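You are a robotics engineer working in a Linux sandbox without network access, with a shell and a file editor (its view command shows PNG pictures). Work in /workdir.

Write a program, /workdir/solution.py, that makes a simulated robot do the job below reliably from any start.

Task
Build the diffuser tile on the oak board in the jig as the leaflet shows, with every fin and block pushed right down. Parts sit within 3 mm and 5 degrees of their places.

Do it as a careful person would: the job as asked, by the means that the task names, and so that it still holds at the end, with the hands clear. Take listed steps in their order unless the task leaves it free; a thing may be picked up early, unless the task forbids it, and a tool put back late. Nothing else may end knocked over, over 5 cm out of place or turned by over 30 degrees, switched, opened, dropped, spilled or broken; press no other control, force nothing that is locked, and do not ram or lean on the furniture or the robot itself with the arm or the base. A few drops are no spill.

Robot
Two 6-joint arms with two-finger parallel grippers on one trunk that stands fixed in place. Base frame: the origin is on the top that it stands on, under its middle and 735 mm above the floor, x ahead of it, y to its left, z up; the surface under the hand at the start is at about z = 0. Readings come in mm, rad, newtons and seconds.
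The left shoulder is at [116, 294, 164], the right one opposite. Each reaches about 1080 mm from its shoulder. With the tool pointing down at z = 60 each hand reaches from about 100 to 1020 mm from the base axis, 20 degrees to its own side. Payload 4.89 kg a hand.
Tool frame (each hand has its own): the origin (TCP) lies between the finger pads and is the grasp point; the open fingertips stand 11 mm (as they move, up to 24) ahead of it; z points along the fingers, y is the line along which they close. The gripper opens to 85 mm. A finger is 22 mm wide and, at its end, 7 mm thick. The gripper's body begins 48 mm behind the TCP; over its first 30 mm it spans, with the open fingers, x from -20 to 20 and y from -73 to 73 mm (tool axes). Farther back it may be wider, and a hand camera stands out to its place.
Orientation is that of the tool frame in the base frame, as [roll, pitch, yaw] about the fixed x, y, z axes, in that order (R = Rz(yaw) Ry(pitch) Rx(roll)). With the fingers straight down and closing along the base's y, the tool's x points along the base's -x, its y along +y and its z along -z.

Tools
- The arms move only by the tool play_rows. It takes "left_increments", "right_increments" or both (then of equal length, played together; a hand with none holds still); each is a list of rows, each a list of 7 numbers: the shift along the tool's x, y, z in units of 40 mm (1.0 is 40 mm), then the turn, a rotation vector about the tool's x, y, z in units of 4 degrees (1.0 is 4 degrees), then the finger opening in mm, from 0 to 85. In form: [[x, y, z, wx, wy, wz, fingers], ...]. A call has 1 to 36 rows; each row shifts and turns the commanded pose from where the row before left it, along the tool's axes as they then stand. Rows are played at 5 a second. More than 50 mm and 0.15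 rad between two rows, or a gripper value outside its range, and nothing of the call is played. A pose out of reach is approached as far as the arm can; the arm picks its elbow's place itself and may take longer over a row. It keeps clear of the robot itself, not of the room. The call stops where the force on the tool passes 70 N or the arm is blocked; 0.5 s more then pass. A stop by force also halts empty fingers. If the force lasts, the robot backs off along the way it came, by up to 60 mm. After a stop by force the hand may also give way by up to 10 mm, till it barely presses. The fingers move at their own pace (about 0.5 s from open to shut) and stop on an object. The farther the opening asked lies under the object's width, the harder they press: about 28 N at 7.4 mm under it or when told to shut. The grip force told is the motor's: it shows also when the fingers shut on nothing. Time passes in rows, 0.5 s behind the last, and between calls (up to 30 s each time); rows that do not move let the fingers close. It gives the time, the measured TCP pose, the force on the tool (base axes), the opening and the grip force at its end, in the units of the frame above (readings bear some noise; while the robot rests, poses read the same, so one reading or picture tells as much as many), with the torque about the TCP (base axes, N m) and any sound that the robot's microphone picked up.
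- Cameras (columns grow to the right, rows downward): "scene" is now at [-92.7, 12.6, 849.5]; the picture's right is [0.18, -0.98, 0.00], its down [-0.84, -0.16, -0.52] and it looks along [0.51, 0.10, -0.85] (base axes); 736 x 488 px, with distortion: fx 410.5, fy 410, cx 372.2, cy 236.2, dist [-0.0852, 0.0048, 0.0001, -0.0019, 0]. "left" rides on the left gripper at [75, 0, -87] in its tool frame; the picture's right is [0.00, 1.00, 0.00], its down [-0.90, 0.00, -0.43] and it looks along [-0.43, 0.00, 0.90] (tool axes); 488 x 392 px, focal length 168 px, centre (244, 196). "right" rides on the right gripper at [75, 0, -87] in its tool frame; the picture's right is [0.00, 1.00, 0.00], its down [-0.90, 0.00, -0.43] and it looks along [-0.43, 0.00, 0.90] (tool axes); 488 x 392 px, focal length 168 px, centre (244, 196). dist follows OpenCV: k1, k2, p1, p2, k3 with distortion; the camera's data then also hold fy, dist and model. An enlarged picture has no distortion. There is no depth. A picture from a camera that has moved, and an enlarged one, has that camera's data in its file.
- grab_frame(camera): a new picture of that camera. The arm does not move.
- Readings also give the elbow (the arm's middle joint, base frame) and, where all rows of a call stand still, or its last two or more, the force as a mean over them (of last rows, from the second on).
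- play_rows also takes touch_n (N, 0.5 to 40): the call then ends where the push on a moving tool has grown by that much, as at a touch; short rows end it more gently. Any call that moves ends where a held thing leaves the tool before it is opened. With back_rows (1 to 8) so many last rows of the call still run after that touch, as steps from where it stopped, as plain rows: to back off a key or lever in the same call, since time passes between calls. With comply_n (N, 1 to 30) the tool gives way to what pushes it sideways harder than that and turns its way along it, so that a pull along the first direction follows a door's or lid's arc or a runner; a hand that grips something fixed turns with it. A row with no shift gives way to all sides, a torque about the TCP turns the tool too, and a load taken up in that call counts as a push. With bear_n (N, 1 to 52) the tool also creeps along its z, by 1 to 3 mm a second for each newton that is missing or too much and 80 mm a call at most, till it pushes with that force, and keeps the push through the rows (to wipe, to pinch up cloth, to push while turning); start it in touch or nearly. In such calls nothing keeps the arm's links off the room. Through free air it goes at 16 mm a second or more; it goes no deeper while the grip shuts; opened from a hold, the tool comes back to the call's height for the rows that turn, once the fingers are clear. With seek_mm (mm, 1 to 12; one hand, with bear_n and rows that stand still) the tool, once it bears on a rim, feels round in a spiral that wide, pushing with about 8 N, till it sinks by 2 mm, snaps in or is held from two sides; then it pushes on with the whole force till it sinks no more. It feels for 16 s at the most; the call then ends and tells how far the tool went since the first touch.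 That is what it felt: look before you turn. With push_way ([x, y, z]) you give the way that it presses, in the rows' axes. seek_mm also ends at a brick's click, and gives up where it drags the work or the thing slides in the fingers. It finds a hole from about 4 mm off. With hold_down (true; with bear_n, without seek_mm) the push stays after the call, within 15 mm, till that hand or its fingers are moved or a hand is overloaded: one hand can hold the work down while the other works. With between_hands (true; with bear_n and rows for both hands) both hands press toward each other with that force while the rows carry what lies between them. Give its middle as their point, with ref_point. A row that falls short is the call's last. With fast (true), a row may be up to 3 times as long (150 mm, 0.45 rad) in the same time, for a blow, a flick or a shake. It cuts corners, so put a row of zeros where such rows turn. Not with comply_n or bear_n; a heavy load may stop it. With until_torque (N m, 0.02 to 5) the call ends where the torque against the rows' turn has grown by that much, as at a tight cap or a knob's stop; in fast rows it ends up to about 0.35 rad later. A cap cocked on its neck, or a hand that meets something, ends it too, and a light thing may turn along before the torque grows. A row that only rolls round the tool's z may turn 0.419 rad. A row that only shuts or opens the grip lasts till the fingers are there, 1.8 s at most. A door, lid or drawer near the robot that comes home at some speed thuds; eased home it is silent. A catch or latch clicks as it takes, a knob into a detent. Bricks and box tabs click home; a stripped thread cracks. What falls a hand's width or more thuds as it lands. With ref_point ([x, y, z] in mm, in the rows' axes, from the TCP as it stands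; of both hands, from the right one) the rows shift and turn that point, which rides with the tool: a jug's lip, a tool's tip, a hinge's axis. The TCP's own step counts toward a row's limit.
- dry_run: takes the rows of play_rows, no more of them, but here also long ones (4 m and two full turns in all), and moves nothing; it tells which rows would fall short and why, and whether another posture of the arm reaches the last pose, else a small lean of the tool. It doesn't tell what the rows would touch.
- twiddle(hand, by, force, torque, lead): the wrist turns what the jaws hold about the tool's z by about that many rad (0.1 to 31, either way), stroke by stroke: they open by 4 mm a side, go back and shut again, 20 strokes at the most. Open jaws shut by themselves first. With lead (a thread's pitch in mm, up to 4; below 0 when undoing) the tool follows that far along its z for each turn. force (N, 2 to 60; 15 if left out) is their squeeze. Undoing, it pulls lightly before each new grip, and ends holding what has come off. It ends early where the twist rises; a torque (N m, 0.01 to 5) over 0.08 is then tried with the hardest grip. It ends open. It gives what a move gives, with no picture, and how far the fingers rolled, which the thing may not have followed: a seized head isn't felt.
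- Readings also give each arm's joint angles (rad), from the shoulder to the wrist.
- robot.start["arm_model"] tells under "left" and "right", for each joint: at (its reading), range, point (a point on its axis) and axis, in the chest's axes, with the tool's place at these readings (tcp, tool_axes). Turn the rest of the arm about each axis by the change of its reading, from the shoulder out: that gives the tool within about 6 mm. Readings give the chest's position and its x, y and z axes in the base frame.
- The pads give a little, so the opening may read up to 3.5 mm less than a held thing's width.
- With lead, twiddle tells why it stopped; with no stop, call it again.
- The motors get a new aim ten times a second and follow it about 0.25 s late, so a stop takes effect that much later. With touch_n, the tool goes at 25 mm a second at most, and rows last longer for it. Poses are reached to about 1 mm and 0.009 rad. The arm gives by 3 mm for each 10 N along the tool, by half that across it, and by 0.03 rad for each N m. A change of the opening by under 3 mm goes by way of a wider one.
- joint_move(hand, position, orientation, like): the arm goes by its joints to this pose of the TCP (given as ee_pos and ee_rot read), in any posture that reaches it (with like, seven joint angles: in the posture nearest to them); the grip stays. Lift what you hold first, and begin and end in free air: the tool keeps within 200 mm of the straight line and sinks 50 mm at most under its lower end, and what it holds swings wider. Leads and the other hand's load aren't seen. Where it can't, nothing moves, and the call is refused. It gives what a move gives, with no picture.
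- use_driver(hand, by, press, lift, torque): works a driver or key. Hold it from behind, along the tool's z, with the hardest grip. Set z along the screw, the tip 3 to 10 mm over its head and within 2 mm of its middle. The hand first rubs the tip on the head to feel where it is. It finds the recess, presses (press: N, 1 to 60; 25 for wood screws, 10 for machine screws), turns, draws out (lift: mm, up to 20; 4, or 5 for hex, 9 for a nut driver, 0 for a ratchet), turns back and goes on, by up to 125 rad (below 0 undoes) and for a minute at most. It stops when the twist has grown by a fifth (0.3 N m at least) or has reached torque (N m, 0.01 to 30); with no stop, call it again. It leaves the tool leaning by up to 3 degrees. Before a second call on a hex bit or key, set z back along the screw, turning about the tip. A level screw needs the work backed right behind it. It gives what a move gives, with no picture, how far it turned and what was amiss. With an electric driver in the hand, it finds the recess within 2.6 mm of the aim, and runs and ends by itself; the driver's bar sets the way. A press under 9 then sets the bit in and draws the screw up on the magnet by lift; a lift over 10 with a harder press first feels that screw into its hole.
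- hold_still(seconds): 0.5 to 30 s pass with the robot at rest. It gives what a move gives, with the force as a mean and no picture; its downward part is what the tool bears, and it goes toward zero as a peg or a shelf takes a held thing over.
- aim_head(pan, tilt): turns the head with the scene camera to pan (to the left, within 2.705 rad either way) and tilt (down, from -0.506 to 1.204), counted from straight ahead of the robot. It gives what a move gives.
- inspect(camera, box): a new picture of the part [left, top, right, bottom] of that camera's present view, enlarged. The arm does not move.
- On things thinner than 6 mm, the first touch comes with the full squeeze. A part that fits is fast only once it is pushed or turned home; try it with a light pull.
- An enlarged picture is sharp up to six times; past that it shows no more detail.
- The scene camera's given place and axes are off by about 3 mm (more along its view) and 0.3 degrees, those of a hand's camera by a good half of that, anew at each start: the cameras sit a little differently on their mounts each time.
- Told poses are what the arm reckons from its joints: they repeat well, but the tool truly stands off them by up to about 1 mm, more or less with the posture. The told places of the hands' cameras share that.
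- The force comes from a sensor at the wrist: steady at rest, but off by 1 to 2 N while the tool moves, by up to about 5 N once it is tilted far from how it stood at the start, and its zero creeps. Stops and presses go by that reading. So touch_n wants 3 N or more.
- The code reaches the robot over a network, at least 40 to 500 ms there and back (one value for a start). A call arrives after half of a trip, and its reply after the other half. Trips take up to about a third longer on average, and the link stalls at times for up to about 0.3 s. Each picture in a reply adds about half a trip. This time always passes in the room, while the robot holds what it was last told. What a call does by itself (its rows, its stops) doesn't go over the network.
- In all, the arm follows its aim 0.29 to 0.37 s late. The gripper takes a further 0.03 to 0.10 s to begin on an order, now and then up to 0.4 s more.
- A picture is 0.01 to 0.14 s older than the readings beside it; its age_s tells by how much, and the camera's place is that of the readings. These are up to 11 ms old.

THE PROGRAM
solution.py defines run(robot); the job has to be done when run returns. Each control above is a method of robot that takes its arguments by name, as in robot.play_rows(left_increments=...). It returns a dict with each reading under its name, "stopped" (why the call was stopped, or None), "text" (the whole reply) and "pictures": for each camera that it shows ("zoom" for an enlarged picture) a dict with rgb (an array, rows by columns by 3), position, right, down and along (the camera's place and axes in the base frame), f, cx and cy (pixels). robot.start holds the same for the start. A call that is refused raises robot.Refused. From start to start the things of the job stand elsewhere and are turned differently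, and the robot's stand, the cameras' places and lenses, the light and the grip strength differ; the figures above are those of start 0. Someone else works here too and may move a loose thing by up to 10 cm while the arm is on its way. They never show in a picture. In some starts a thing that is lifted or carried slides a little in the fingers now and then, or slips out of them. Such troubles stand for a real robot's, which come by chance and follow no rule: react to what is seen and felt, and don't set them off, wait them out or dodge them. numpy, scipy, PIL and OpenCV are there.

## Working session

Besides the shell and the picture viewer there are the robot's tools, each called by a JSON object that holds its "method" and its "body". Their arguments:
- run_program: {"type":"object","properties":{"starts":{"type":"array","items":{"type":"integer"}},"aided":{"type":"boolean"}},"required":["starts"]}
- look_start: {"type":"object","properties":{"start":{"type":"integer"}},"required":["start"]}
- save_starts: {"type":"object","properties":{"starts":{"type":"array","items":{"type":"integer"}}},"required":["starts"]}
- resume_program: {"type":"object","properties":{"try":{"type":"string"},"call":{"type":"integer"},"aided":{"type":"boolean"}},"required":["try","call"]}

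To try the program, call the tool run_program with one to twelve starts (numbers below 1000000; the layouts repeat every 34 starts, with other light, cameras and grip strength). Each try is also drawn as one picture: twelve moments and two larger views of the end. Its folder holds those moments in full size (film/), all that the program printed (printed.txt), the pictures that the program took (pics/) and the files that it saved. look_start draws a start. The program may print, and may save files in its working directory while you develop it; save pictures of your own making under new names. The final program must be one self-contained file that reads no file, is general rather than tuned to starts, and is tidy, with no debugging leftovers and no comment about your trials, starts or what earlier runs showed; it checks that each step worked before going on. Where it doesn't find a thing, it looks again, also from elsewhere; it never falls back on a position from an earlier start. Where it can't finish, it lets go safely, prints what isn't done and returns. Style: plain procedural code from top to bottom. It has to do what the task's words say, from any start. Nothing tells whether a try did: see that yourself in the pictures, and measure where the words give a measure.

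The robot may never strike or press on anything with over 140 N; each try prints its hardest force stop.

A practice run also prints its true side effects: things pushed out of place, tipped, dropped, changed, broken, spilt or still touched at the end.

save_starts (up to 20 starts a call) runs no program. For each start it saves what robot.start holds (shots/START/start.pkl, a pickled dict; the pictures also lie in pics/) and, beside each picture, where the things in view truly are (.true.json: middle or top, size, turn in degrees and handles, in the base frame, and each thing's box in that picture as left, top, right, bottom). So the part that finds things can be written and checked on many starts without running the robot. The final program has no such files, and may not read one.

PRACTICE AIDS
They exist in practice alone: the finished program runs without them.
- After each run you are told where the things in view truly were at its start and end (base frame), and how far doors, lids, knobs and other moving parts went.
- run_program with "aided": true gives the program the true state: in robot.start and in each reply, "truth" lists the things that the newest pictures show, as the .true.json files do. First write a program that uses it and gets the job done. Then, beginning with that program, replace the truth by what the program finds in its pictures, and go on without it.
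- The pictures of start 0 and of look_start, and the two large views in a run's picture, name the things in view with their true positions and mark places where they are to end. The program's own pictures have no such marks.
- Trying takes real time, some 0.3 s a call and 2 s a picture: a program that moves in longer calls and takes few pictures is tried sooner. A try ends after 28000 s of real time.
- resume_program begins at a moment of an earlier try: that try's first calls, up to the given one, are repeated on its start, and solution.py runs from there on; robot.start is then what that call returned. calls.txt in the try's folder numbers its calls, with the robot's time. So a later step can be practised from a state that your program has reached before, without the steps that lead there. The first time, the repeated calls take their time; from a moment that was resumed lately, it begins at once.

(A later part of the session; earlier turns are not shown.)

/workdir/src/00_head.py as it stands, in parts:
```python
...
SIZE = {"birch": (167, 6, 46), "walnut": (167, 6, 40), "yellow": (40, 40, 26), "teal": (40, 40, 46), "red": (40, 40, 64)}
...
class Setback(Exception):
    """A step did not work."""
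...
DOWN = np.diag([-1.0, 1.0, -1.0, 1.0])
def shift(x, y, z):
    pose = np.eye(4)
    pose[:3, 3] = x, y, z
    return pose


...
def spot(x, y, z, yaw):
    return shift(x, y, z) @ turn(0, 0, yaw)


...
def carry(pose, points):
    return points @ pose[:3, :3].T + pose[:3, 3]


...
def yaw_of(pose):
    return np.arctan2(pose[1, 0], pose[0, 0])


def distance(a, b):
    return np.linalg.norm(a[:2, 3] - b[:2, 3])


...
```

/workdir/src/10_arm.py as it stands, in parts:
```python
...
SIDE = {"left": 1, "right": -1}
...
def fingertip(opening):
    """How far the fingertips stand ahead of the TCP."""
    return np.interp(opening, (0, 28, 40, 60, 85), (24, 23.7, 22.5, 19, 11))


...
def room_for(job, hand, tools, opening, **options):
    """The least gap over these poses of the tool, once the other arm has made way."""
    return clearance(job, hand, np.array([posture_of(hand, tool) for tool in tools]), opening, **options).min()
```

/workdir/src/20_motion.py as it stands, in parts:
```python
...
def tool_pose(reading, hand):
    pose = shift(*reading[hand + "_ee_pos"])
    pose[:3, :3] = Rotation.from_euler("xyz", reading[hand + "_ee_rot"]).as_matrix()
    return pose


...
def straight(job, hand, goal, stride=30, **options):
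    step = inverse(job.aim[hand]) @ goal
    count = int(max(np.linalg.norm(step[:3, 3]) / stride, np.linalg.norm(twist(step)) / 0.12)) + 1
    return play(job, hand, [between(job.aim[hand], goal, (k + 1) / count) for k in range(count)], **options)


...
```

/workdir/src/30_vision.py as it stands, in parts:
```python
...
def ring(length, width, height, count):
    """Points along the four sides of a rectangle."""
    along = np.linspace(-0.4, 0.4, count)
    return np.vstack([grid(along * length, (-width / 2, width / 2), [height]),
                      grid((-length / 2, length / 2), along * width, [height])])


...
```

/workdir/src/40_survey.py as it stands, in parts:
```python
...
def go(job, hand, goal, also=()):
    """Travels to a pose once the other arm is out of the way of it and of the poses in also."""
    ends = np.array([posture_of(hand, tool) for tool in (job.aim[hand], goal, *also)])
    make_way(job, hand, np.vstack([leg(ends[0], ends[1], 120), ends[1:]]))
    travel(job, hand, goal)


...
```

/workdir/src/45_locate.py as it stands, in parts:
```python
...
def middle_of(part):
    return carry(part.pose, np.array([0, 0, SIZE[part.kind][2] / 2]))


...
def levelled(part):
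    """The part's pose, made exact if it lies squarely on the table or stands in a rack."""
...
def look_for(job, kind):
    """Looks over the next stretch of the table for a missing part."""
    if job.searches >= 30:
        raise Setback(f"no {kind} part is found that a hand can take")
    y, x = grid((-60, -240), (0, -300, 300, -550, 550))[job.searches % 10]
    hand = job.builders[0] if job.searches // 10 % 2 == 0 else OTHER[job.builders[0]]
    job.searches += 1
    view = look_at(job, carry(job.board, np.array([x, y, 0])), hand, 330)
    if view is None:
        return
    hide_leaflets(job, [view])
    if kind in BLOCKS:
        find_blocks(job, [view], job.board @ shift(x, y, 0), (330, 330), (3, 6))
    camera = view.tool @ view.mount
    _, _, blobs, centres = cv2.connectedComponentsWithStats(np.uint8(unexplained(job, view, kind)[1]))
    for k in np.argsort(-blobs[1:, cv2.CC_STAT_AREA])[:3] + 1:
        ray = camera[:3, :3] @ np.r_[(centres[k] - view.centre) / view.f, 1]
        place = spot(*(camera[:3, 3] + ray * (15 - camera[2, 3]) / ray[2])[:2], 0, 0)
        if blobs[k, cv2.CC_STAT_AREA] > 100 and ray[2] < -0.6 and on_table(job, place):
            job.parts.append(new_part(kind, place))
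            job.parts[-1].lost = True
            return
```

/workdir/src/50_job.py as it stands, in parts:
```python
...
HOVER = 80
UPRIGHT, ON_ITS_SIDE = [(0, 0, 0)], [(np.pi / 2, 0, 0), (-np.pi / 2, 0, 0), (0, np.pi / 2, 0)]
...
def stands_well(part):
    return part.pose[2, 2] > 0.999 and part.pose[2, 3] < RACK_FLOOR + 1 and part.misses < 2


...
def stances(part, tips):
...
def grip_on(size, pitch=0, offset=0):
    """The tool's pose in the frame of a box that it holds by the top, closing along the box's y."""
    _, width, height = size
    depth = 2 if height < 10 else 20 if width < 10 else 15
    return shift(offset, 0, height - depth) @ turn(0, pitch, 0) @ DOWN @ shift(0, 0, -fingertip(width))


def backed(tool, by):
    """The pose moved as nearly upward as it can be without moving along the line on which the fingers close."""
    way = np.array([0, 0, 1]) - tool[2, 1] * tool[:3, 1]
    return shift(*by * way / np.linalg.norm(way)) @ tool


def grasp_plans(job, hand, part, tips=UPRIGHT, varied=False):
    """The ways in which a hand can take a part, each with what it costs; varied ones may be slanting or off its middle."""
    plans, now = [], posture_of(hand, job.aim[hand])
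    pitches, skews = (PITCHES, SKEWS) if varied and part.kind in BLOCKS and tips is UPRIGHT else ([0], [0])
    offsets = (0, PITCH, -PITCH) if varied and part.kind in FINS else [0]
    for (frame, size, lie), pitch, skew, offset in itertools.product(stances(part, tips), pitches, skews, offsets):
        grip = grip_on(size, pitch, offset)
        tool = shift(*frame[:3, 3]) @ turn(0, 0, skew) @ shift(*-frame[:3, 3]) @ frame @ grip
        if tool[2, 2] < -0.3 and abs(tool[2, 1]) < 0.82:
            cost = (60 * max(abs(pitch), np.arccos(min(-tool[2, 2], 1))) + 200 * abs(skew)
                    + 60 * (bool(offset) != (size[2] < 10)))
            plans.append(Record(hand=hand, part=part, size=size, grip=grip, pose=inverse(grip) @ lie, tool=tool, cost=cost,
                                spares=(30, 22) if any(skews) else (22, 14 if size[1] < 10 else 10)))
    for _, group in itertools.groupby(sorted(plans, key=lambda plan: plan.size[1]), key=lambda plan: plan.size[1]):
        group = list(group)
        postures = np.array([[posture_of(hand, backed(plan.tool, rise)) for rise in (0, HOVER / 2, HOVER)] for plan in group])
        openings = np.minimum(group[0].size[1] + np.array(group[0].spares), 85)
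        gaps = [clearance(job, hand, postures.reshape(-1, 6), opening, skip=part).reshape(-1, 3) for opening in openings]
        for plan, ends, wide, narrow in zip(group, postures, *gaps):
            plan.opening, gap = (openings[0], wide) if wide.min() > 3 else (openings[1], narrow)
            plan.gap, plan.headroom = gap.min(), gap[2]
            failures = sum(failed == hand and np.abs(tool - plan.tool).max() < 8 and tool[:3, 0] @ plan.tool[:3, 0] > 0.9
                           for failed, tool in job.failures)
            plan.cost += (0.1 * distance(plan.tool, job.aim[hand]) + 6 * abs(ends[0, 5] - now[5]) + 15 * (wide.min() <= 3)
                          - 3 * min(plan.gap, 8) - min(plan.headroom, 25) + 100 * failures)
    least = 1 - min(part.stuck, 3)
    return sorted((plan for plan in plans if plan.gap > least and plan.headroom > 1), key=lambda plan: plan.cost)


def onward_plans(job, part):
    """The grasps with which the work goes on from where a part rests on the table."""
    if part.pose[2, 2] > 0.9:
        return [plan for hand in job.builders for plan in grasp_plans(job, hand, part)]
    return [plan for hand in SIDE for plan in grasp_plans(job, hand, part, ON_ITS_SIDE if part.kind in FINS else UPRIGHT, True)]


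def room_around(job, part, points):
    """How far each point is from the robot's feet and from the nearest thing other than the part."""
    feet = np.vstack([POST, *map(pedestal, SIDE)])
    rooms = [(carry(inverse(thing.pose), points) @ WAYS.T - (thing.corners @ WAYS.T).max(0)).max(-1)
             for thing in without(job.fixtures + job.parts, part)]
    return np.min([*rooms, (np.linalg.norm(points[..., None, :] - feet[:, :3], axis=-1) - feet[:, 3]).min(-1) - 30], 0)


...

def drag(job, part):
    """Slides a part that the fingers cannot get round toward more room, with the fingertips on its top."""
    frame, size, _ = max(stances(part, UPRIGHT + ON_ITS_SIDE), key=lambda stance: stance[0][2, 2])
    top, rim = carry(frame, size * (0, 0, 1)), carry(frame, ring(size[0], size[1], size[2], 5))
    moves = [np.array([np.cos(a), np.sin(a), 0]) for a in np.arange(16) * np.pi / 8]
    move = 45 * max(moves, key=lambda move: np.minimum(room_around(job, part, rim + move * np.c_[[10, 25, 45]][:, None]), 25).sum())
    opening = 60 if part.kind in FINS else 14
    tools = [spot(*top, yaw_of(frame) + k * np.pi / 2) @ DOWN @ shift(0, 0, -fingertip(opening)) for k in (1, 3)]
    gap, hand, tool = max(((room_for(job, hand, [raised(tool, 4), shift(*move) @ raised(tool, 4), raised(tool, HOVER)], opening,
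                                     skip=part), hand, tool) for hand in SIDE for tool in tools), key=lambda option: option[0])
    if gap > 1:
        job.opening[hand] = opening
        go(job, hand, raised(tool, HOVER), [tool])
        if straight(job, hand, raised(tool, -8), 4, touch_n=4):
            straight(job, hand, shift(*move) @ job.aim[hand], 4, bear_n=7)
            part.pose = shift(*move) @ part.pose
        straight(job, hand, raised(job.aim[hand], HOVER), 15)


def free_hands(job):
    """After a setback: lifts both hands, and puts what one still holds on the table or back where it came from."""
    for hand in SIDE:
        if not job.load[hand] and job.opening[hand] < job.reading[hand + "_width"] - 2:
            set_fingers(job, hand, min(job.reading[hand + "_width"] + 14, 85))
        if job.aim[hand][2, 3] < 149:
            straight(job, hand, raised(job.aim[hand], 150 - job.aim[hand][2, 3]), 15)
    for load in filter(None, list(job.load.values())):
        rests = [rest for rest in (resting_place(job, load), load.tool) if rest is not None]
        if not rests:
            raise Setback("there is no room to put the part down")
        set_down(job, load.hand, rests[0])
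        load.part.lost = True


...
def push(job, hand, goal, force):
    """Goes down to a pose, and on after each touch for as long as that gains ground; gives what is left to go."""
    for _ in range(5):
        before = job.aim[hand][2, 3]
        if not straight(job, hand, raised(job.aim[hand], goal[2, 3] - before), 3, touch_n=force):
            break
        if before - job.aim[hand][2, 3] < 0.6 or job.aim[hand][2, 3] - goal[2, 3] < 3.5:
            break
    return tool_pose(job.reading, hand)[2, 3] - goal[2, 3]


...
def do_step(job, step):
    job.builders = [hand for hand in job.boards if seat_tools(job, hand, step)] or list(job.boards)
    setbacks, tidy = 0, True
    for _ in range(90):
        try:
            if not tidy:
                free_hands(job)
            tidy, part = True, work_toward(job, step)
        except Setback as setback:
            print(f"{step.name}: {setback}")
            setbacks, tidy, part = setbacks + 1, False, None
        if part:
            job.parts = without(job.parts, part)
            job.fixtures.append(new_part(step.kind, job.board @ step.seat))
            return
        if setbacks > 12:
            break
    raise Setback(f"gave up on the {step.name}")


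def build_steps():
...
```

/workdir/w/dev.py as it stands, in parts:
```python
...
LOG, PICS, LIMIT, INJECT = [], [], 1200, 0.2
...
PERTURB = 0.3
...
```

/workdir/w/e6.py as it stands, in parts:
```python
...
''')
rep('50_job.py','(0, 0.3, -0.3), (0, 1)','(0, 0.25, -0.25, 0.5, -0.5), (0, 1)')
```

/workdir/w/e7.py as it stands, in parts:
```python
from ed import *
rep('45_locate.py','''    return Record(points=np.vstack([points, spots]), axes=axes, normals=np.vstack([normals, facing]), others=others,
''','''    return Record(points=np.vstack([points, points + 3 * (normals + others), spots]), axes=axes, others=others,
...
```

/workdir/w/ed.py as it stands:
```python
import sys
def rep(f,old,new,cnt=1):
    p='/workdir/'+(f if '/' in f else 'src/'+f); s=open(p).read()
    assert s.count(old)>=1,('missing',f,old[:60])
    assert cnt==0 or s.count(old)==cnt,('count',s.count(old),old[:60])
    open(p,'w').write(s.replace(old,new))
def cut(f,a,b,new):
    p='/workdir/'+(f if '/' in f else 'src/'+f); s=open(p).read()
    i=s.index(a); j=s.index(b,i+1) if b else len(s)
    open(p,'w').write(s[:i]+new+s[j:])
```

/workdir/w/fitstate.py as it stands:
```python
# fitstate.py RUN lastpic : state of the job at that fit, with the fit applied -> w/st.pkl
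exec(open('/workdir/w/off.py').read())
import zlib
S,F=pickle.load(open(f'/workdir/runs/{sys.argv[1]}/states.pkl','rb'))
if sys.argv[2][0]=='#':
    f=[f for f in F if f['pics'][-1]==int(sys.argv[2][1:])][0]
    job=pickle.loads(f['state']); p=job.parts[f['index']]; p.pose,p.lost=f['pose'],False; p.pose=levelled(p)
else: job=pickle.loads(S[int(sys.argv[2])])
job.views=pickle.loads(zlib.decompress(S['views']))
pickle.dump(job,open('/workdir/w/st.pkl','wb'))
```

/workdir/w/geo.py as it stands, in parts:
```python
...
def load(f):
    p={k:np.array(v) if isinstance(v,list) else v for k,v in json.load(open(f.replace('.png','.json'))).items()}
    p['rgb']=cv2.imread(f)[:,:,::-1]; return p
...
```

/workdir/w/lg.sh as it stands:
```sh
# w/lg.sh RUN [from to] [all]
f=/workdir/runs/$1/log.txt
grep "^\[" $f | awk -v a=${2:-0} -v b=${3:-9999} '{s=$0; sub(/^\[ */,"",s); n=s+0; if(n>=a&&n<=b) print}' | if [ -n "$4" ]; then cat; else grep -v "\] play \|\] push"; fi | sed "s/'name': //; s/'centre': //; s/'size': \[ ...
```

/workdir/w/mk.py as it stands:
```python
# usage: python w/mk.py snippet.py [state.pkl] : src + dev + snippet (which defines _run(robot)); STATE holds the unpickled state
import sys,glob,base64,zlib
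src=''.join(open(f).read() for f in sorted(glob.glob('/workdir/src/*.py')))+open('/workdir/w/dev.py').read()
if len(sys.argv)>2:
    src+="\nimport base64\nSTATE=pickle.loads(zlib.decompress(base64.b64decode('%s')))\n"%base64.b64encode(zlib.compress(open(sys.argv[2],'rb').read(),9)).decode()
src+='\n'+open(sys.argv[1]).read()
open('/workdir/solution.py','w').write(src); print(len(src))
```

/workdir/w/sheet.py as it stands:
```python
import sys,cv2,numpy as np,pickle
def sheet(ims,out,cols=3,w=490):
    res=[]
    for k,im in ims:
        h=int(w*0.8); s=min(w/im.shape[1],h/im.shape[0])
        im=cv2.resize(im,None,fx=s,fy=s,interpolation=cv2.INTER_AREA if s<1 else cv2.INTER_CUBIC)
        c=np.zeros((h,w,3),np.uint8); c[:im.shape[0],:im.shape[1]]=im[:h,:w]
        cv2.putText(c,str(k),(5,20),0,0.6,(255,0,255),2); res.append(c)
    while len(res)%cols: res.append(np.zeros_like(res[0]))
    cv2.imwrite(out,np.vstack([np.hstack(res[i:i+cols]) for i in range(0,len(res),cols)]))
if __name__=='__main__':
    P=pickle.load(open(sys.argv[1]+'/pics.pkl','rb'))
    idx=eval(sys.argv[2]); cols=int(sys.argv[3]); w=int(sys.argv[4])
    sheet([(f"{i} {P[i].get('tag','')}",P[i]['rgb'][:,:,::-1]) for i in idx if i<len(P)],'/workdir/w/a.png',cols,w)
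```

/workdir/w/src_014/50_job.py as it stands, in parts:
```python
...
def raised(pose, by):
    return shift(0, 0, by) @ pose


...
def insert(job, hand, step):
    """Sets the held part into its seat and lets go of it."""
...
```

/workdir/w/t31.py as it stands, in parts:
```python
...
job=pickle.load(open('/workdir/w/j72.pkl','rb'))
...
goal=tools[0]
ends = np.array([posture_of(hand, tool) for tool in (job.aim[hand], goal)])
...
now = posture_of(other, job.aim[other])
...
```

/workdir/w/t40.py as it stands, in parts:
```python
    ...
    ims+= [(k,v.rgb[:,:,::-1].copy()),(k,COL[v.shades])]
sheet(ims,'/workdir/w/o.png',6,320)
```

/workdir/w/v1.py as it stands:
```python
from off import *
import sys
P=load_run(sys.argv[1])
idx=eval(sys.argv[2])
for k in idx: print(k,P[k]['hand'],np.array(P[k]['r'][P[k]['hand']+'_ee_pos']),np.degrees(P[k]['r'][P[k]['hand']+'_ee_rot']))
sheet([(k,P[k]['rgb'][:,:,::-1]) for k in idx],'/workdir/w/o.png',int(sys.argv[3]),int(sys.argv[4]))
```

```bash
cd /workdir; cat > w/e1.py <<'EOF'
import sys; sys.path.insert(0,'/workdir/w')
from ed import *
rep('50_job.py',"if before - job.aim[hand][2, 3] < 0.6 or job.aim[hand][2, 3] - goal[2, 3] < 3.5:","if before - job.aim[hand][2, 3] < 0.6:")
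EOF
python w/e1.py
grep -n "INJECT" runs/032_start5095/log.txt | cut -c1-150; W=190 sh w/lg.sh 032_start5095 0 9999 | awk '/INJECT/{c++} c>=1' | tail -62 | head -44
```

```text
41:[104  220.2] INJECT lift 0.78 at [773.8, 185.1, 115.0] w 0.0
79:[170  337.1] INJECT travel 0.54 at [430.5, 85.5, 138.7] w 0.0
[104  220.2] INJECT lift 0.78 at [773.8, 185.1, 115.0] w 0.0
[104  220.2] SETBACK in play the birch part slipped out of the fingers [('left', '(773.8,185.1,115.0,-179.5)', 0.0)]
[114  232.6] fit_part #21 birch score 0.37 mid [774.8 184.8  28.6] yaw -180 tilt 1 TRUE ([775.0, 185.0, 29.0], -180.0, 0)
[116  241.6] look_closely #22 l b(774.8,184.1,6.0,0.0) err[-0.2 -0.9  0. ] 0
[120  250.1] grasp l birch [167.   6.  46.] (774.8,184.1,55.9,-180.0) tilt 0 open 28.0 gap 11 w 6.1 
[130  265.7] press_home birch fin 4 done
[132  269.2] look_closely #23 l w(356.5,127.6,6.0,-90.9) err[-0.5 -0.4  0. ] 0
[136  277.9] grasp l walnut [167.   6.  40.] (356.5,127.6,49.9,89.1) tilt 0 open 28.0 gap 5 w 6.1 
[145  294.1] press_home walnut fin 1 done
[148  297.3] look_closely #24 l w(320.5,128.3,6.0,-90.8) err[-0.5  0.3  0. ] 0
[153  306.8] grasp l walnut [167.   6.  40.] (320.5,128.3,49.9,89.2) tilt 0 open 28.0 gap 5 w 6.1 
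[162  323.1] press_home walnut fin 2 done
[164  325.4] look_closely PERTURB -3.4
[164  325.4] look_closely #25 l w(284.3,125.4,6.0,-90.8) err[-0.7 -3.6  0. ] 0
[168  333.9] grasp l walnut [167.   6.  40.] (284.3,125.4,49.9,89.2) tilt 0 open 28.0 gap 5 w 6.1 
[170  337.1] INJECT travel 0.54 at [430.5, 85.5, 138.7] w 0.0
[170  337.1] SETBACK in play the walnut part slipped out of the fingers [('left', '(430.5,85.5,138.7,89.6)', 0.0)]
[177  344.5] fit_part #28 walnut score 0.82 mid [393.2  94.6   3.2] yaw -91 tilt 85 TRUE ([393.0, 95.0, 3.0], -92.0, 90)
[183  361.6] fit_part #31 walnut score 0.84 mid [393.2  94.8   3.3] yaw -92 tilt 89 TRUE ([393.0, 95.0, 3.0], -92.0, 90)
[189  378.9] SETBACK in grasp the fingers did not close on the walnut part [('left', '(391.6,47.9,32.6,88.4)', 28.4)]
[197  390.8] fit_part #34 walnut score 0.85 mid [393.3  94.7   3.1] yaw 88 tilt 90 TRUE ([393.0, 95.0, 3.0], -92.0, 90)
[203  410.4] SETBACK in grasp the fingers did not close on the walnut part [('left', '(392.0,47.7,33.0,-91.4)', 27.5)]
[211  421.3] fit_part #37 walnut score 0.82 mid [392.8  94.5   2.7] yaw 89 tilt 89 TRUE ([393.0, 95.0, 3.0], -92.0, 90)
[218  440.4] SETBACK in grasp the fingers did not close on the walnut part [('left', '(391.7,47.4,32.9,88.2)', 28.4)]
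[226  454.2] fit_part #40 walnut score 0.83 mid [393.4  94.3   3.3] yaw 88 tilt 94 TRUE ([393.0, 95.0, 3.0], -92.0, 90)
[232  472.7] SETBACK in grasp the fingers did not close on the walnut part [('left', '(392.5,47.4,33.3,-91.7)', 28.4)]
[239  482.7] fit_part #43 walnut score 0.84 mid [392.8  94.5   3. ] yaw 88 tilt 89 TRUE ([393.0, 95.0, 3.0], -92.0, 90)
[245  501.6] SETBACK in grasp the fingers did not close on the walnut part [('left', '(391.9,47.2,33.0,88.4)', 28.4)]
[253  515.5] fit_part #46 walnut score 0.84 mid [393.2  94.4   2.9] yaw -92 tilt 94 TRUE ([393.0, 95.0, 3.0], -92.0, 90)
[259  535.3] SETBACK in grasp the fingers did not close on the walnut part [('left', '(392.3,47.1,32.6,-91.8)', 28.4)]
[267  546.1] fit_part #49 walnut score 0.85 mid [392.8  94.7   3.1] yaw -92 tilt 91 TRUE ([393.0, 95.0, 3.0], -92.0, 90)
[273  564.5] SETBACK in grasp the fingers did not close on the walnut part [('left', '(391.9,47.2,33.0,88.5)', 28.1)]
[280  575.5] fit_part #52 walnut score 0.85 mid [393.1  94.8   3.2] yaw -92 tilt 90 TRUE ([393.0, 95.0, 3.0], -92.0, 90)
[286  595.7] SETBACK in grasp the fingers did not close on the walnut part [('left', '(391.8,47.7,32.3,-91.8)', 28.4)]
[293  605.5] fit_part #55 walnut score 0.84 mid [393.3  95.    3.4] yaw -92 tilt 90 TRUE ([393.0, 95.0, 3.0], -92.0, 90)
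[299  624.3] SETBACK in grasp the fingers did not close on the walnut part [('left', '(391.0,47.9,31.7,88.1)', 28.4)]
[309  638.0] fit_part #58 walnut score 0.84 mid [393.3  94.8   2.9] yaw -92 tilt 91 TRUE ([393.0, 95.0, 3.0], -92.0, 90)
[315  657.2] SETBACK in grasp the fingers did not close on the walnut part [('left', '(391.9,47.3,32.8,-91.4)', 28.1)]
[324  668.5] fit_part #61 walnut score 0.85 mid [393.1  94.6   3.4] yaw -92 tilt 90 TRUE ([393.0, 95.0, 3.0], -92.0, 90)
[330  686.9] SETBACK in grasp the fingers did not close on the walnut part [('left', '(392.4,47.3,33.0,87.9)', 28.1)]
[338  698.8] fit_part #64 walnut score 0.84 mid [393.2  94.6   3.4] yaw -92 tilt 91 TRUE ([393.0, 95.0, 3.0], -92.0, 90)
[345  719.3] SETBACK in grasp the fingers did not close on the walnut part [('left', '(391.4,47.3,32.7,-92.0)', 28.1)]
```

```bash
cd /workdir; grep -n "INJECT" runs/032_start5014/log.txt | cut -c1-150; W=190 sh w/lg.sh 032_start5014 0 9999 | grep -v look_for | tail -45 | head -32; cat w/off.py
```

```text
18:[ 84  209.5] INJECT travel 0.99 at [395.1, 19.5, 369.2] w 34.0
41:[143  347.3] INJECT lift 0.60 at [751.5, 47.8, 95.6] w 0.0
[ 26   60.1] survey board (532.0,74.2,0.0,179.9) leaf ['(788.0,-182.8,0.0,178.3)', '(196.4,-167.2,0.0,-0.3)'] b(758.6,11.7,6.0,13.7) w(386.6,62.0,6.0,86.8) y(208.2,330.0,0.0,45.4) y(946.7,18
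[ 38  103.5] calibrate left True board (530.2,75.0,-0.1,-179.9) mount [ 74.8   1.  -86.9]
[ 42  110.0] look_closely #15 l b(732.6,117.2,6.0,14.0) err[-0.4  0.2 -0. ] -0
[ 46  119.3] SETBACK in play the birch part slipped out of the fingers [('left', '(732.6,117.2,135.9,-166.0)', 0.0)]
[ 47  120.1] SETBACK in play stopped in row 1 (left hand): the held thing left the tool; the commanded pose is now the measured one [('left', '(732.9,117.4,135.9,-166.1)', 0.0)]
[ 55  130.4] fit_part #18 birch score 0.74 mid [731.1 126.4  19.3] yaw -167 tilt 91 TRUE ([731.0, 126.0, 19.0], -167.0, 90)
[ 62  153.5] grasp l birch [167.  46.   6.] (776.9,137.5,36.1,-166.9) tilt 2 open 56.0 gap 2 w 46.0 RELAY
[ 68  167.2] set_down l (553.9,242.4,25.4,117.0)
[ 75  175.9] fit_part #21 birch score 0.76 mid [532.3 283.9   3.8] yaw 117 tilt 92 TRUE ([532.0, 283.0, 3.0], 117.0, 90)
[ 82  199.5] grasp l birch [167.  46.   6.] (554.3,242.2,22.4,117.2) tilt 0 open 68.0 gap 8 w 46.0 RELAY
[ 84  209.5] INJECT travel 0.99 at [395.1, 19.5, 369.2] w 34.0
[ 84  209.5] SETBACK in play the birch part slipped out of the fingers [('left', '(395.1,19.5,369.2,-28.8)', 34.0)]
[ 90  219.9] fit_part #24 birch score 0.50 mid [418.4 -39.2  14.2] yaw -88 tilt 71 TRUE ([418.0, -39.0, 15.0], -88.0, 71)
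[ 96  238.1] fit_part #27 birch score 0.66 mid [418.4 -39.6  14.9] yaw -87 tilt 71 TRUE ([418.0, -39.0, 15.0], -88.0, 71)
[ 96  238.1] drag birch to [418.4 -39.6  14.9] TRUE {'birch fin', [418.0, -39.0, 15.0], 'yaw': -88.0, 'tilt': 71, [3.0, 27.0]}
[102  253.8] fit_part #30 birch score 0.65 mid [418.3 -39.5  14.4] yaw 93 tilt 71 TRUE ([418.0, -39.0, 15.0], -88.0, 71)
[102  253.8] drag birch to [418.3 -39.5  14.4] TRUE {'birch fin', [418.0, -39.0, 15.0], 'yaw': -88.0, 'tilt': 71, [3.0, 27.0]}
[108  268.3] fit_part #33 birch score 0.65 mid [418.6 -39.1  15.8] yaw 92 tilt 69 TRUE ([418.0, -39.0, 15.0], -88.0, 71)
[108  268.3] drag birch to [418.6 -39.1  15.8] TRUE {'birch fin', [418.0, -39.0, 15.0], 'yaw': -88.0, 'tilt': 71, [3.0, 27.0]}
[114  284.1] fit_part #36 birch score 0.63 mid [418.8 -39.2  15.6] yaw 92 tilt 69 TRUE ([418.0, -39.0, 15.0], -88.0, 71)
[114  284.1] drag birch to [418.8 -39.2  15.6] TRUE {'birch fin', [418.0, -39.0, 15.0], 'yaw': -88.0, 'tilt': 71, [3.0, 27.0]}
[122  302.2] fit_part #39 birch score 0.64 mid [419.  -39.3  15.9] yaw 92 tilt 69 TRUE ([418.0, -39.0, 15.0], -88.0, 71)
[124  310.6] look_closely #40 l b(741.4,82.4,6.0,14.0) err[ 0.4  0.4 -0. ] -0
[128  319.9] grasp l birch [167.   6.  46.] (741.4,82.4,55.9,-166.0) tilt 0 open 28.0 gap 8 w 6.0 
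[136  334.3] press_home birch fin 1 done
[138  336.6] look_closely PERTURB -2.0
[138  336.6] look_closely #41 l b(751.9,48.1,6.0,14.0) err[ 1.9  1.1 -0. ] -0
[143  347.3] INJECT lift 0.60 at [751.5, 47.8, 95.6] w 0.0
[143  347.3] SETBACK in play the birch part slipped out of the fingers [('left', '(751.5,47.8,95.6,-166.1)', 0.0)]
[151  358.4] fit_part #44 birch score 0.40 mid [750.6  47.7  30.6] yaw -166 tilt 1 TRUE ([750.0, 47.0, 29.0], -166.0, 0)
[153  367.4] look_closely #45 l b(759.1,12.4,6.0,-166.0) err[0.1 0.4 0. ] -0
[157  376.8] grasp l birch [167.   6.  46.] (759.1,12.4,55.9,14.0) tilt 0 open 28.0 gap 7 w 6.0 
import sys,pickle,glob,time
src=''.join(open(f).read() for f in sorted(glob.glob('/workdir/src/*.py')))
exec(compile(src,'src','exec'))
sys.path.insert(0,'/workdir/w')
from sheet import sheet
np.set_printoptions(precision=1,suppress=True,linewidth=170)
COL=np.array([[0,0,0],[90,90,90],[160,90,40],[255,255,255],[60,130,190],[0,255,255],[160,200,0],[0,0,255],[255,0,255]],np.uint8)
class Fake:
    def grab_frame(s,camera): return {'pictures':{camera:s.p}}
    def inspect(s,camera,box): return {'pictures':{'zoom':s.p}}
def newjob():
    return Record(robot=Fake(),tints={h:[] for h in SIDE},mount={h:MOUNT for h in SIDE},opening={h:85 for h in SIDE},load={h:None for h in SIDE},fixtures=[],parts=[],aim={},failures=[],searches=0,boards={},room_behind=TABLE_BEHIND)
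def view_of(job,p):
    job.robot.p=p; job.reading=p['r']; job.aim={h:tool_pose(p['r'],h) for h in SIDE}
    return look(job,p['hand'],None if p['f']<170 else (0,0,1,1))
def draw(im,v,pts,c):
    for u in project(v,pts): 
        if abs(u).max()<5000: cv2.circle(im,(int(u[0]*8),int(u[1]*8)),8,c,-1,cv2.LINE_AA,3)
def truths(P):
    T={}
    for p in P:
        for t in p.get('truth') or []: T[(t['name'],*np.round(np.array(t['centre'])/8))]=t
    return list(T.values())
def load_run(run):
    P=pickle.load(open(glob.glob(f'/workdir/runs/{run}*/pics.pkl')[0],'rb'))
    for p in P: p['rgb']=cv2.imdecode(p['rgb'],1)[:,:,::-1].copy()
    return P
def view2(p):
    job=newjob(); job.mount[p['hand']]=p['mount']; job.tints[p['hand']]=[p['tint']]*9
    return view_of(job,p)
```

```bash
cd /workdir; head -3 runs/032_start5095/log.txt | cut -c1-260; python w/v1.py 032_start5095 "[29,30,31,32,33,34]" 3 500; W=190 sh w/lg.sh 032_start5095 183 190 all; sed -n 184,190p runs/032_start5095/calls.txt; grep -i "jig\|rack" runs/032_start5095/printed.txt | head; python - <<'EOF'
import json,glob
t=json.load(open(glob.glob('/workdir/shots/5095/*scene*.true.json')[0]))
for x in (t if isinstance(t,list) else t.get('things',t)): print(x)
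EOF
```

```text
[ 28   59.6] survey board (531.0,75.0,0.0,180.0) leaf ['(805.4,-176.2,0.0,-175.8)', '(198.8,-163.6,0.0,0.3)'] b(774.5,76.8,6.0,-0.2) w(358.2,129.3,6.0,89.4) y(279.9,386.7,0.0,26.6) y(887.1,299.2,0.0,29.1) y(893.5,10.3,0.0,-3.0) t(168.2,90.9,0.0,-25.1) t(176.8,
[ 39  100.5] push tips -0.3 at 12
[ 40  101.8] calibrate left True board (529.9,74.8,-0.3,179.9) mount [ 76.1   0.7 -89.9]
29 left [509.2  22.7 170.5] [179.6  -0.2 105.5]
30 left [430.  207.9 170.3] [-179.8    0.1 -145.6]
31 left [429.8   4.1 169.9] [-179.9    0.1  145.7]
32 left [509.3  22.2 169.4] [179.8   0.1 105.3]
33 left [430.  207.9 170.2] [ 179.9   -0.1 -145.3]
34 left [429.7   4.5 170. ] [-179.9   -0.2  145.5]
[183  361.6] fit_part #31 walnut score 0.84 mid [393.2  94.8   3.3] yaw -92 tilt 89 TRUE ([393.0, 95.0, 3.0], -92.0, 90)
[189  378.9] SETBACK in grasp the fingers did not close on the walnut part [('left', '(391.6,47.9,32.6,88.4)', 28.4)]
184 370.5 s play_rows
185 371.4 s play_rows
186 374.5 s play_rows
187 376.6 s play_rows
188 377.4 s play_rows
189 378.9 s play_rows
190 381.2 s play_rowsTraceback (most recent call last):
  File "<stdin>", line 2, in <module>
IndexError: list index out of range
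```

View /workdir/w/o.png

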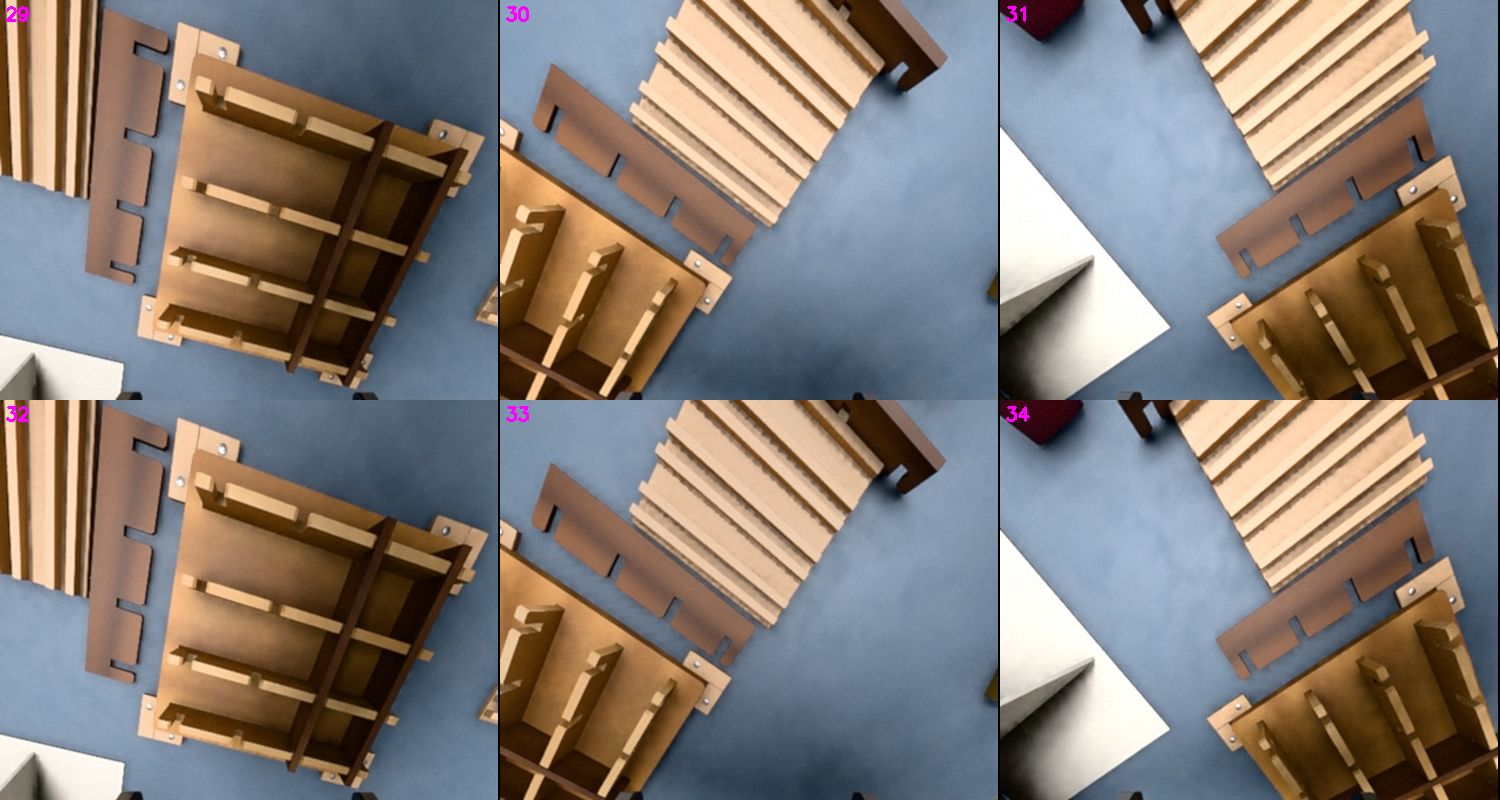

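```bash
cd /workdir; cat > w/e1.py <<'EOF'
import sys; sys.path.insert(0,'/workdir/w')
from ed import *
cut('50_job.py',"            failures = sum(failed == hand","def onward_plans",'''            plan.failures = sum(1 + (tool[:3, 0] @ plan.tool[:3, 0] > 0.9) for failed, tool in job.failures
                                if failed == hand and np.abs(tool - plan.tool).max() < 8)
            plan.cost += (0.1 * distance(plan.tool, job.aim[hand]) + 6 * abs(ends[0, 5] - now[5]) + 15 * (wide.min() <= 3)
                          - 3 * min(plan.gap, 8) - min(plan.headroom, 25) + 60 * plan.failures)
    least = 1 - min(part.stuck, 3)
    return sorted((plan for plan in plans if plan.gap > least and plan.headroom > 1 and plan.failures < 3), key=lambda plan: plan.cost)


''')
cut('50_job.py',"def drag(job, part):","def free_hands",'''def drag_plans(job, part):
    """Ways to slide a part toward more room, the best first: a hand, its opening, its pose on the part's top, and the move."""
    frame, size, _ = max(stances(part, UPRIGHT + ON_ITS_SIDE), key=lambda stance: stance[0][2, 2])
    rim = carry(frame, np.vstack([ring(*size[:2], z, 7) for z in (1, size[2])]))

    def worth(move):
        rooms = room_around(job, part, rim + np.linspace(0, move, 7)[:, None])
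        return np.minimum(rooms[-1], 30).mean() + 3 * min(rooms.min() - rooms[0].min(), 0)

    moves = [length * np.array([np.cos(a), np.sin(a), 0]) for a in yaw_of(frame) + np.arange(16) * np.pi / 8 for length in (45, 90)]
    contacts = ((60, 0), (60, 40), (60, -40), (14, 60), (14, -60)) if size[0] > 100 else ((14, 0),)
    for move, (opening, offset) in itertools.product(sorted(moves, key=worth, reverse=True)[:8], contacts):
        top = carry(frame, np.array([offset, 0, size[2]]))
        tools = [spot(*top, yaw_of(frame) + k * np.pi / 2) @ DOWN @ shift(0, 0, -fingertip(opening)) for k in (1, 3)]
        for hand, tool in itertools.product(sorted(SIDE, key=lambda hand: distance(job.aim[hand], frame)), tools):
            path = [shift(*share * move) @ raised(tool, rise) for share in (0, 0.5, 1) for rise in (4, HOVER)]
            if room_for(job, hand, path, opening, skip=part) > 1:
                yield hand, opening, tool, move


def drag(job, part):
    """Slides a part that the fingers cannot get round, with the fingertips on its top."""
    for hand, opening, tool, move in itertools.islice(drag_plans(job, part), 1):
        job.opening[hand] = opening
        go(job, hand, raised(tool, HOVER), [tool])
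        if straight(job, hand, raised(tool, -8), 4, touch_n=4):
            straight(job, hand, shift(*move) @ job.aim[hand], 4, bear_n=7)
            part.pose = shift(*move) @ part.pose
        straight(job, hand, raised(job.aim[hand], HOVER), 15)


''')
rep('45_locate.py','''    if job.searches >= 30:
        raise Setback(f"no {kind} part is found that a hand can take")
''','')
rep('50_job.py','''        if setbacks > 12:
            break
    raise Setback(f"gave up on the {step.name}")''','''        if job.searches > 30:
            raise Setback(f"no {step.kind} part is found that a hand can take")
        if setbacks > 12:
            break
    raise Setback(f"gave up on the {step.name}")''')
EOF
python w/e1.py
cat > w/t50.py <<'EOF'
exec(open('/workdir/w/off.py').read())
import subprocess
for run,pic in eval(sys.argv[1]):
    subprocess.run(['python','/workdir/w/fitstate.py',run,pic])
    job=pickle.load(open('/workdir/w/st.pkl','rb'))
    for part in job.parts:
        if not stands_well(part):
            t=time.time(); plans=list(itertools.islice(drag_plans(job,part),6))
            print(run,part.kind,middle_of(part),np.degrees(yaw_of(part.pose)),time.time()-t)
            for h,o,tool,m in plans: print('  ',h,o,tool[:3,3],round(np.degrees(yaw_of(tool))),m)
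EOF
ls runs | grep start141; python w/t50.py "[('032_start5014','#27'),('032_start5095','#31')]"
```

```text
020_start141
032_start5014 birch [418.4 -39.6  14.9] -87.4392738353791 0.2545795440673828
   left 60 [415.6   0.2  37.6] 3 [ 66.4 -60.7   0. ]
   left 14 [414.7  20.2  42.9] 3 [ 66.4 -60.7   0. ]
   left 14 [414.7  20.2  42.9] -177 [ 66.4 -60.7   0. ]
   left 60 [415.6   0.2  37.6] 3 [ 84.6 -30.7   0. ]
   left 60 [415.6   0.2  37.6] -177 [ 84.6 -30.7   0. ]
   left 14 [414.7  20.2  42.9] 3 [ 84.6 -30.7   0. ]
032_start5095 walnut [393.2  94.8   3. ] -91.70670741830358 0.10435795783996582
   left 60 [393.2  94.8  25. ] 178 [ 2.7 90.   0. ]
   left 60 [393.2  94.8  25. ] -2 [ 2.7 90.   0. ]
   left 60 [392.   54.9  25. ] 178 [ 2.7 90.   0. ]
   left 60 [392.   54.9  25. ] -2 [ 2.7 90.   0. ]
   left 60 [394.4 134.8  25. ] 178 [ 2.7 90.   0. ]
   left 60 [394.4 134.8  25. ] -2 [ 2.7 90.   0. ]
```

```bash
cd /workdir; cat > w/sn.py <<'EOF'
INJECT=0; PERTURB=0
def _run(robot):
    job=STATE; job.robot=robot; job.reading=robot.start; job.aim={h:tool_pose(job.reading,h) for h in SIDE}
    steps=build_steps()[sum(f.kind in SIZE for f in job.fixtures):]
    try: do_step(job,steps[0])
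    except Setback as e: print('FAILED',e)
    print('\n'.join(l[:150] for l in LOG if '] play' not in l and '] push' not in l))
EOF
python w/fitstate.py 032_start5014 '#27'; python w/mk.py w/sn.py w/st.pkl
```

```text
150517
```

{"method": "resume_program", "body": {"try": "032_start5014", "call": 96, "aided": true}}

```text
start 5014: the program ran to its end; ended at 425 s after 65 calls; force stops 0; side effects: none; picture: runs/033_start5014/film.png
truly, at the start (base frame, mm): birch fin middle [733.0, 117.0, 29.0], turned -166.0 degrees; walnut fin middle [382.0, 62.0, 26.0], turned -93.0 degrees; birch fin middle [741.0, 82.0, 29.0], turned -166.0 degrees; walnut fin middle [347.0, 64.0, 26.0], turned -93.0 degrees; birch fin middle [750.0, 47.0, 29.0], turned -166.0 degrees; walnut fin middle [311.0, 66.0, 26.0], turned -93.0 degrees; birch fin middle [759.0, 12.0, 29.0], turned -166.0 degrees; walnut fin middle [275.0, 68.0, 26.0], turned -93.0 degrees; medium teal block middle [281.0, 209.0, 23.0], turned -144.0 degrees; short yellow block middle [947.0, 183.0, 13.0], turned -151.0 degrees; tall red block middle [87.0, 138.0, 32.0], turned 94.0 degrees; short yellow block middle [924.0, -47.0, 13.0], turned 173.0 degrees; tall red block middle [214.0, 12.0, 32.0], turned 137.0 degrees; medium teal block middle [115.0, 20.0, 23.0], turned -157.0 degrees; tall red block middle [887.0, 80.0, 32.0], turned 164.0 degrees; medium teal block middle [202.0, 178.0, 23.0], turned -176.0 degrees
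truly, at the end (base frame, mm): birch fin middle [502.0, -155.0, 3.0], turned -89.0 degrees; walnut fin middle [380.0, 59.0, 26.0], turned -93.0 degrees; birch fin middle [741.0, 82.0, 29.0], turned -166.0 degrees; walnut fin middle [347.0, 64.0, 26.0], turned -93.0 degrees; birch fin middle [750.0, 47.0, 29.0], turned -166.0 degrees; walnut fin middle [311.0, 66.0, 26.0], turned -93.0 degrees; birch fin middle [530.0, 4.0, 35.0], turned -180.0 degrees; walnut fin middle [275.0, 68.0, 26.0], turned -93.0 degrees; medium teal block middle [281.0, 209.0, 23.0], turned -144.0 degrees; short yellow block middle [947.0, 183.0, 13.0], turned -151.0 degrees; tall red block middle [87.0, 138.0, 32.0], turned 94.0 degrees; short yellow block middle [924.0, -47.0, 13.0], turned 173.0 degrees; tall red block middle [214.0, 12.0, 32.0], turned 137.0 degrees; medium teal block middle [115.0, 20.0, 23.0], turned -157.0 degrees; tall red block middle [887.0, 80.0, 32.0], turned 164.0 degrees; medium teal block middle [202.0, 178.0, 23.0], turned -176.0 degrees
[  5  260.3] drag birch to [ 484.8 -100.4   14.9] TRUE {'name': 'birch fin', 'centre': [476.0, -93.0, 13.0], 'size': [167.0, 6.0, 46.0], 'yaw': -89.0,
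[ 15  277.9] fit_part #2 birch score 0.78 mid [476.  -93.7  13.2] yaw 91 tilt 90 TRUE ([476.0, -93.0, 13.0], -89.0, 90)
[ 20  304.4] drag birch to [ 493.6 -135.1   13.2] TRUE {'name': 'birch fin', 'centre': [485.0, -113.0, 3.0], 'size': [167.0, 6.0, 46.0], 'yaw': -89.0,
[ 28  320.9] fit_part #5 birch score 0.75 mid [ 485.2 -113.4    3.7] yaw 91 tilt 91 TRUE ([485.0, -113.0, 3.0], -89.0, 90)
[ 33  346.2] drag birch to [ 502.9 -154.8    3. ] TRUE {'name': 'birch fin', 'centre': [502.0, -155.0, 3.0], 'size': [167.0, 6.0, 46.0], 'yaw': -89.0,
[ 42  362.9] fit_part #8 birch score 0.84 mid [ 502.3 -154.9    3.6] yaw -89 tilt 84 TRUE ([502.0, -155.0, 3.0], -89.0, 90)
[ 42  362.9] drag birch to [ 502.3 -154.9    3. ] TRUE {'name': 'birch fin', 'centre': [502.0, -155.0, 3.0], 'size': [167.0, 6.0, 46.0], 'yaw': -89.0,
[ 50  386.9] fit_part #11 birch score 0.79 mid [ 502.1 -154.8    4.1] yaw 91 tilt 93 TRUE ([502.0, -155.0, 3.0], -89.0, 90)
[ 53  401.7] look_closely #12 l b(759.3,12.2,6.0,-166.2) err[0.3 0.2 0. ] -0
[ 57  411.0] grasp l birch [167.   6.  46.] (759.3,12.2,55.9,13.8) tilt 0 open 28.0 gap 7 w 6.0 
[ 65  425.4] press_home birch fin 1 done
calls 65 pics 13 [ 65  425.4]
```

```bash
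cd /workdir; cat > w/t51.py <<'EOF'
exec(open('/workdir/w/off.py').read())
import subprocess
S,F=pickle.load(open(f'/workdir/runs/{sys.argv[1]}/states.pkl','rb'))
import zlib
views=pickle.loads(zlib.decompress(pickle.load(open(f'/workdir/runs/{sys.argv[2]}/states.pkl','rb'))[0]['views']))
for f in F:
    job=pickle.loads(f['state']); p=job.parts[f['index']]; p.pose,p.lost=f['pose'],False; p.pose=levelled(p); job.views=views
    print('fit',f['pics'],middle_of(p),p.stuck)
    for frame,size,lie in stances(p,ON_ITS_SIDE):
      for off in (0,47,-47):
        tool=frame@grip_on(size,0,off)
        if tool[2,2]>-0.3: continue
        for hand in SIDE:
            o=size[1]+10
            base=room_for(job,hand,[tool],o,skip=p); hov=room_for(job,hand,[backed(tool,80)],o,skip=p)
            fx,pa=job.fixtures,job.parts; worst=[]
            for t in fx+pa:
                if t is p: continue
                job.fixtures,job.parts=[t],[]; g=min(room_for(job,hand,[backed(tool,r)],o) for r in (0,40,80))
                if g<1: worst.append((t.kind,round(g)))
            job.fixtures,job.parts=[],[]; g=room_for(job,hand,[tool],o); job.fixtures,job.parts=fx,pa
            print('  ',hand[0],off,tool[:3,3],round(np.degrees(yaw_of(tool))),f'{base:.1f} {hov:.1f} alone {g:.1f}',worst if g>1 else '')
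EOF
python w/t51.py 033_start5014 032_start5014 | head -40
```

```text
fit [0, 1, 2] [476.  -93.7  13.2] 2
   l 0 [476.  -96.4  35.5] -89 -20.5 -16.4 alone 14.0 [('leaflet', -20)]
   r 0 [476.  -96.4  35.5] -89 -23.0 -16.4 alone 14.0 [('leaflet', -23)]
   l 47 [475.6 -49.8  41.3] -89 -6.0 6.8 alone 19.8 [('leaflet', -6)]
   r 47 [475.6 -49.8  41.3] -89 -46.7 6.8 alone 19.8 [('leaflet', -47)]
   l -47 [ 476.4 -143.1   29.7] -89 -42.6 -15.8 alone 8.2 [('leaflet', -43)]
   r -47 [ 476.4 -143.1   29.7] -89 -15.9 -15.8 alone 8.2 [('leaflet', -16)]
   l 0 [476.  -96.4  35.5] 91 -20.5 -16.4 alone 14.0 [('leaflet', -20)]
   r 0 [476.  -96.4  35.5] 91 -23.0 -16.4 alone 14.0 [('leaflet', -23)]
   l 47 [ 476.4 -143.1   29.7] 91 -42.6 -15.8 alone 8.2 [('leaflet', -43)]
   r 47 [ 476.4 -143.1   29.7] 91 -15.9 -15.8 alone 8.2 [('leaflet', -16)]
   l -47 [475.6 -49.8  41.3] 91 -6.0 6.8 alone 19.8 [('leaflet', -6)]
   r -47 [475.6 -49.8  41.3] 91 -46.7 6.8 alone 19.8 [('leaflet', -47)]
fit [3, 4, 5] [ 485.2 -113.4    3. ] 3
   l 0 [ 485.2 -113.4   25.4] -89 -16.2 -7.5 alone 4.7 [('leaflet', -16)]
   r 0 [ 485.2 -113.4   25.4] -89 -28.6 -7.5 alone 4.7 [('leaflet', -29)]
   l 47 [484.5 -66.4  25.4] -89 -8.4 -4.2 alone 4.7 [('leaflet', -8)]
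   r 47 [484.5 -66.4  25.4] -89 -55.2 -4.2 alone 4.7 [('leaflet', -55)]
   l -47 [ 485.8 -160.4   25.5] -89 -37.8 -6.6 alone 4.7 [('leaflet', -38)]
   r -47 [ 485.8 -160.4   25.5] -89 -6.6 -6.6 alone 4.7 [('leaflet', -7)]
   l 0 [ 485.2 -113.4   25.4] 91 -16.2 -7.5 alone 4.7 [('leaflet', -16)]
   r 0 [ 485.2 -113.4   25.4] 91 -28.6 -7.5 alone 4.7 [('leaflet', -29)]
   l 47 [ 485.8 -160.4   25.5] 91 -37.8 -6.6 alone 4.7 [('leaflet', -38)]
   r 47 [ 485.8 -160.4   25.5] 91 -6.6 -6.6 alone 4.7 [('leaflet', -7)]
   l -47 [484.5 -66.4  25.4] 91 -8.4 -4.2 alone 4.7 [('leaflet', -8)]
   r -47 [484.5 -66.4  25.4] 91 -55.2 -4.2 alone 4.7 [('leaflet', -55)]
fit [6, 7, 8] [ 502.3 -154.9    3. ] 4
   l 0 [ 502.3 -154.9   25.4] -89 -31.4 -3.8 alone 4.7 [('leaflet', -10), ('leaflet', -31)]
   r 0 [ 502.3 -154.9   25.4] -89 -9.5 -3.8 alone 4.7 [('leaflet', -10), ('leaflet', 0)]
   l 47 [ 501.8 -107.9   25.4] -89 -4.1 9.1 alone 4.7 [('leaflet', -2), ('leaflet', -4)]
   r 47 [ 501.8 -107.9   25.4] -89 -33.6 9.1 alone 4.7 [('leaflet', -2), ('leaflet', -34)]
   l -47 [ 502.8 -201.9   25.5] -89 -31.1 -11.4 alone 4.7 [('leaflet', -11), ('leaflet', -31)]
   r -47 [ 502.8 -201.9   25.5] -89 -11.4 -11.4 alone 4.7 [('leaflet', -11)]
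   l 0 [ 502.3 -154.9   25.4] 91 -31.4 -3.8 alone 4.7 [('leaflet', -10), ('leaflet', -31)]
   r 0 [ 502.3 -154.9   25.4] 91 -9.5 -3.8 alone 4.7 [('leaflet', -10), ('leaflet', 0)]
   l 47 [ 502.8 -201.9   25.5] 91 -31.1 -11.4 alone 4.7 [('leaflet', -11), ('leaflet', -31)]
   r 47 [ 502.8 -201.9   25.5] 91 -11.4 -11.4 alone 4.7 [('leaflet', -11)]
   l -47 [ 501.8 -107.9   25.4] 91 -4.1 9.1 alone 4.7 [('leaflet', -2), ('leaflet', -4)]
   r -47 [ 501.8 -107.9   25.4] 91 -33.6 9.1 alone 4.7 [('leaflet', -2), ('leaflet', -34)]
fit [9, 10, 11] [ 502.1 -154.8    3. ] 5
```

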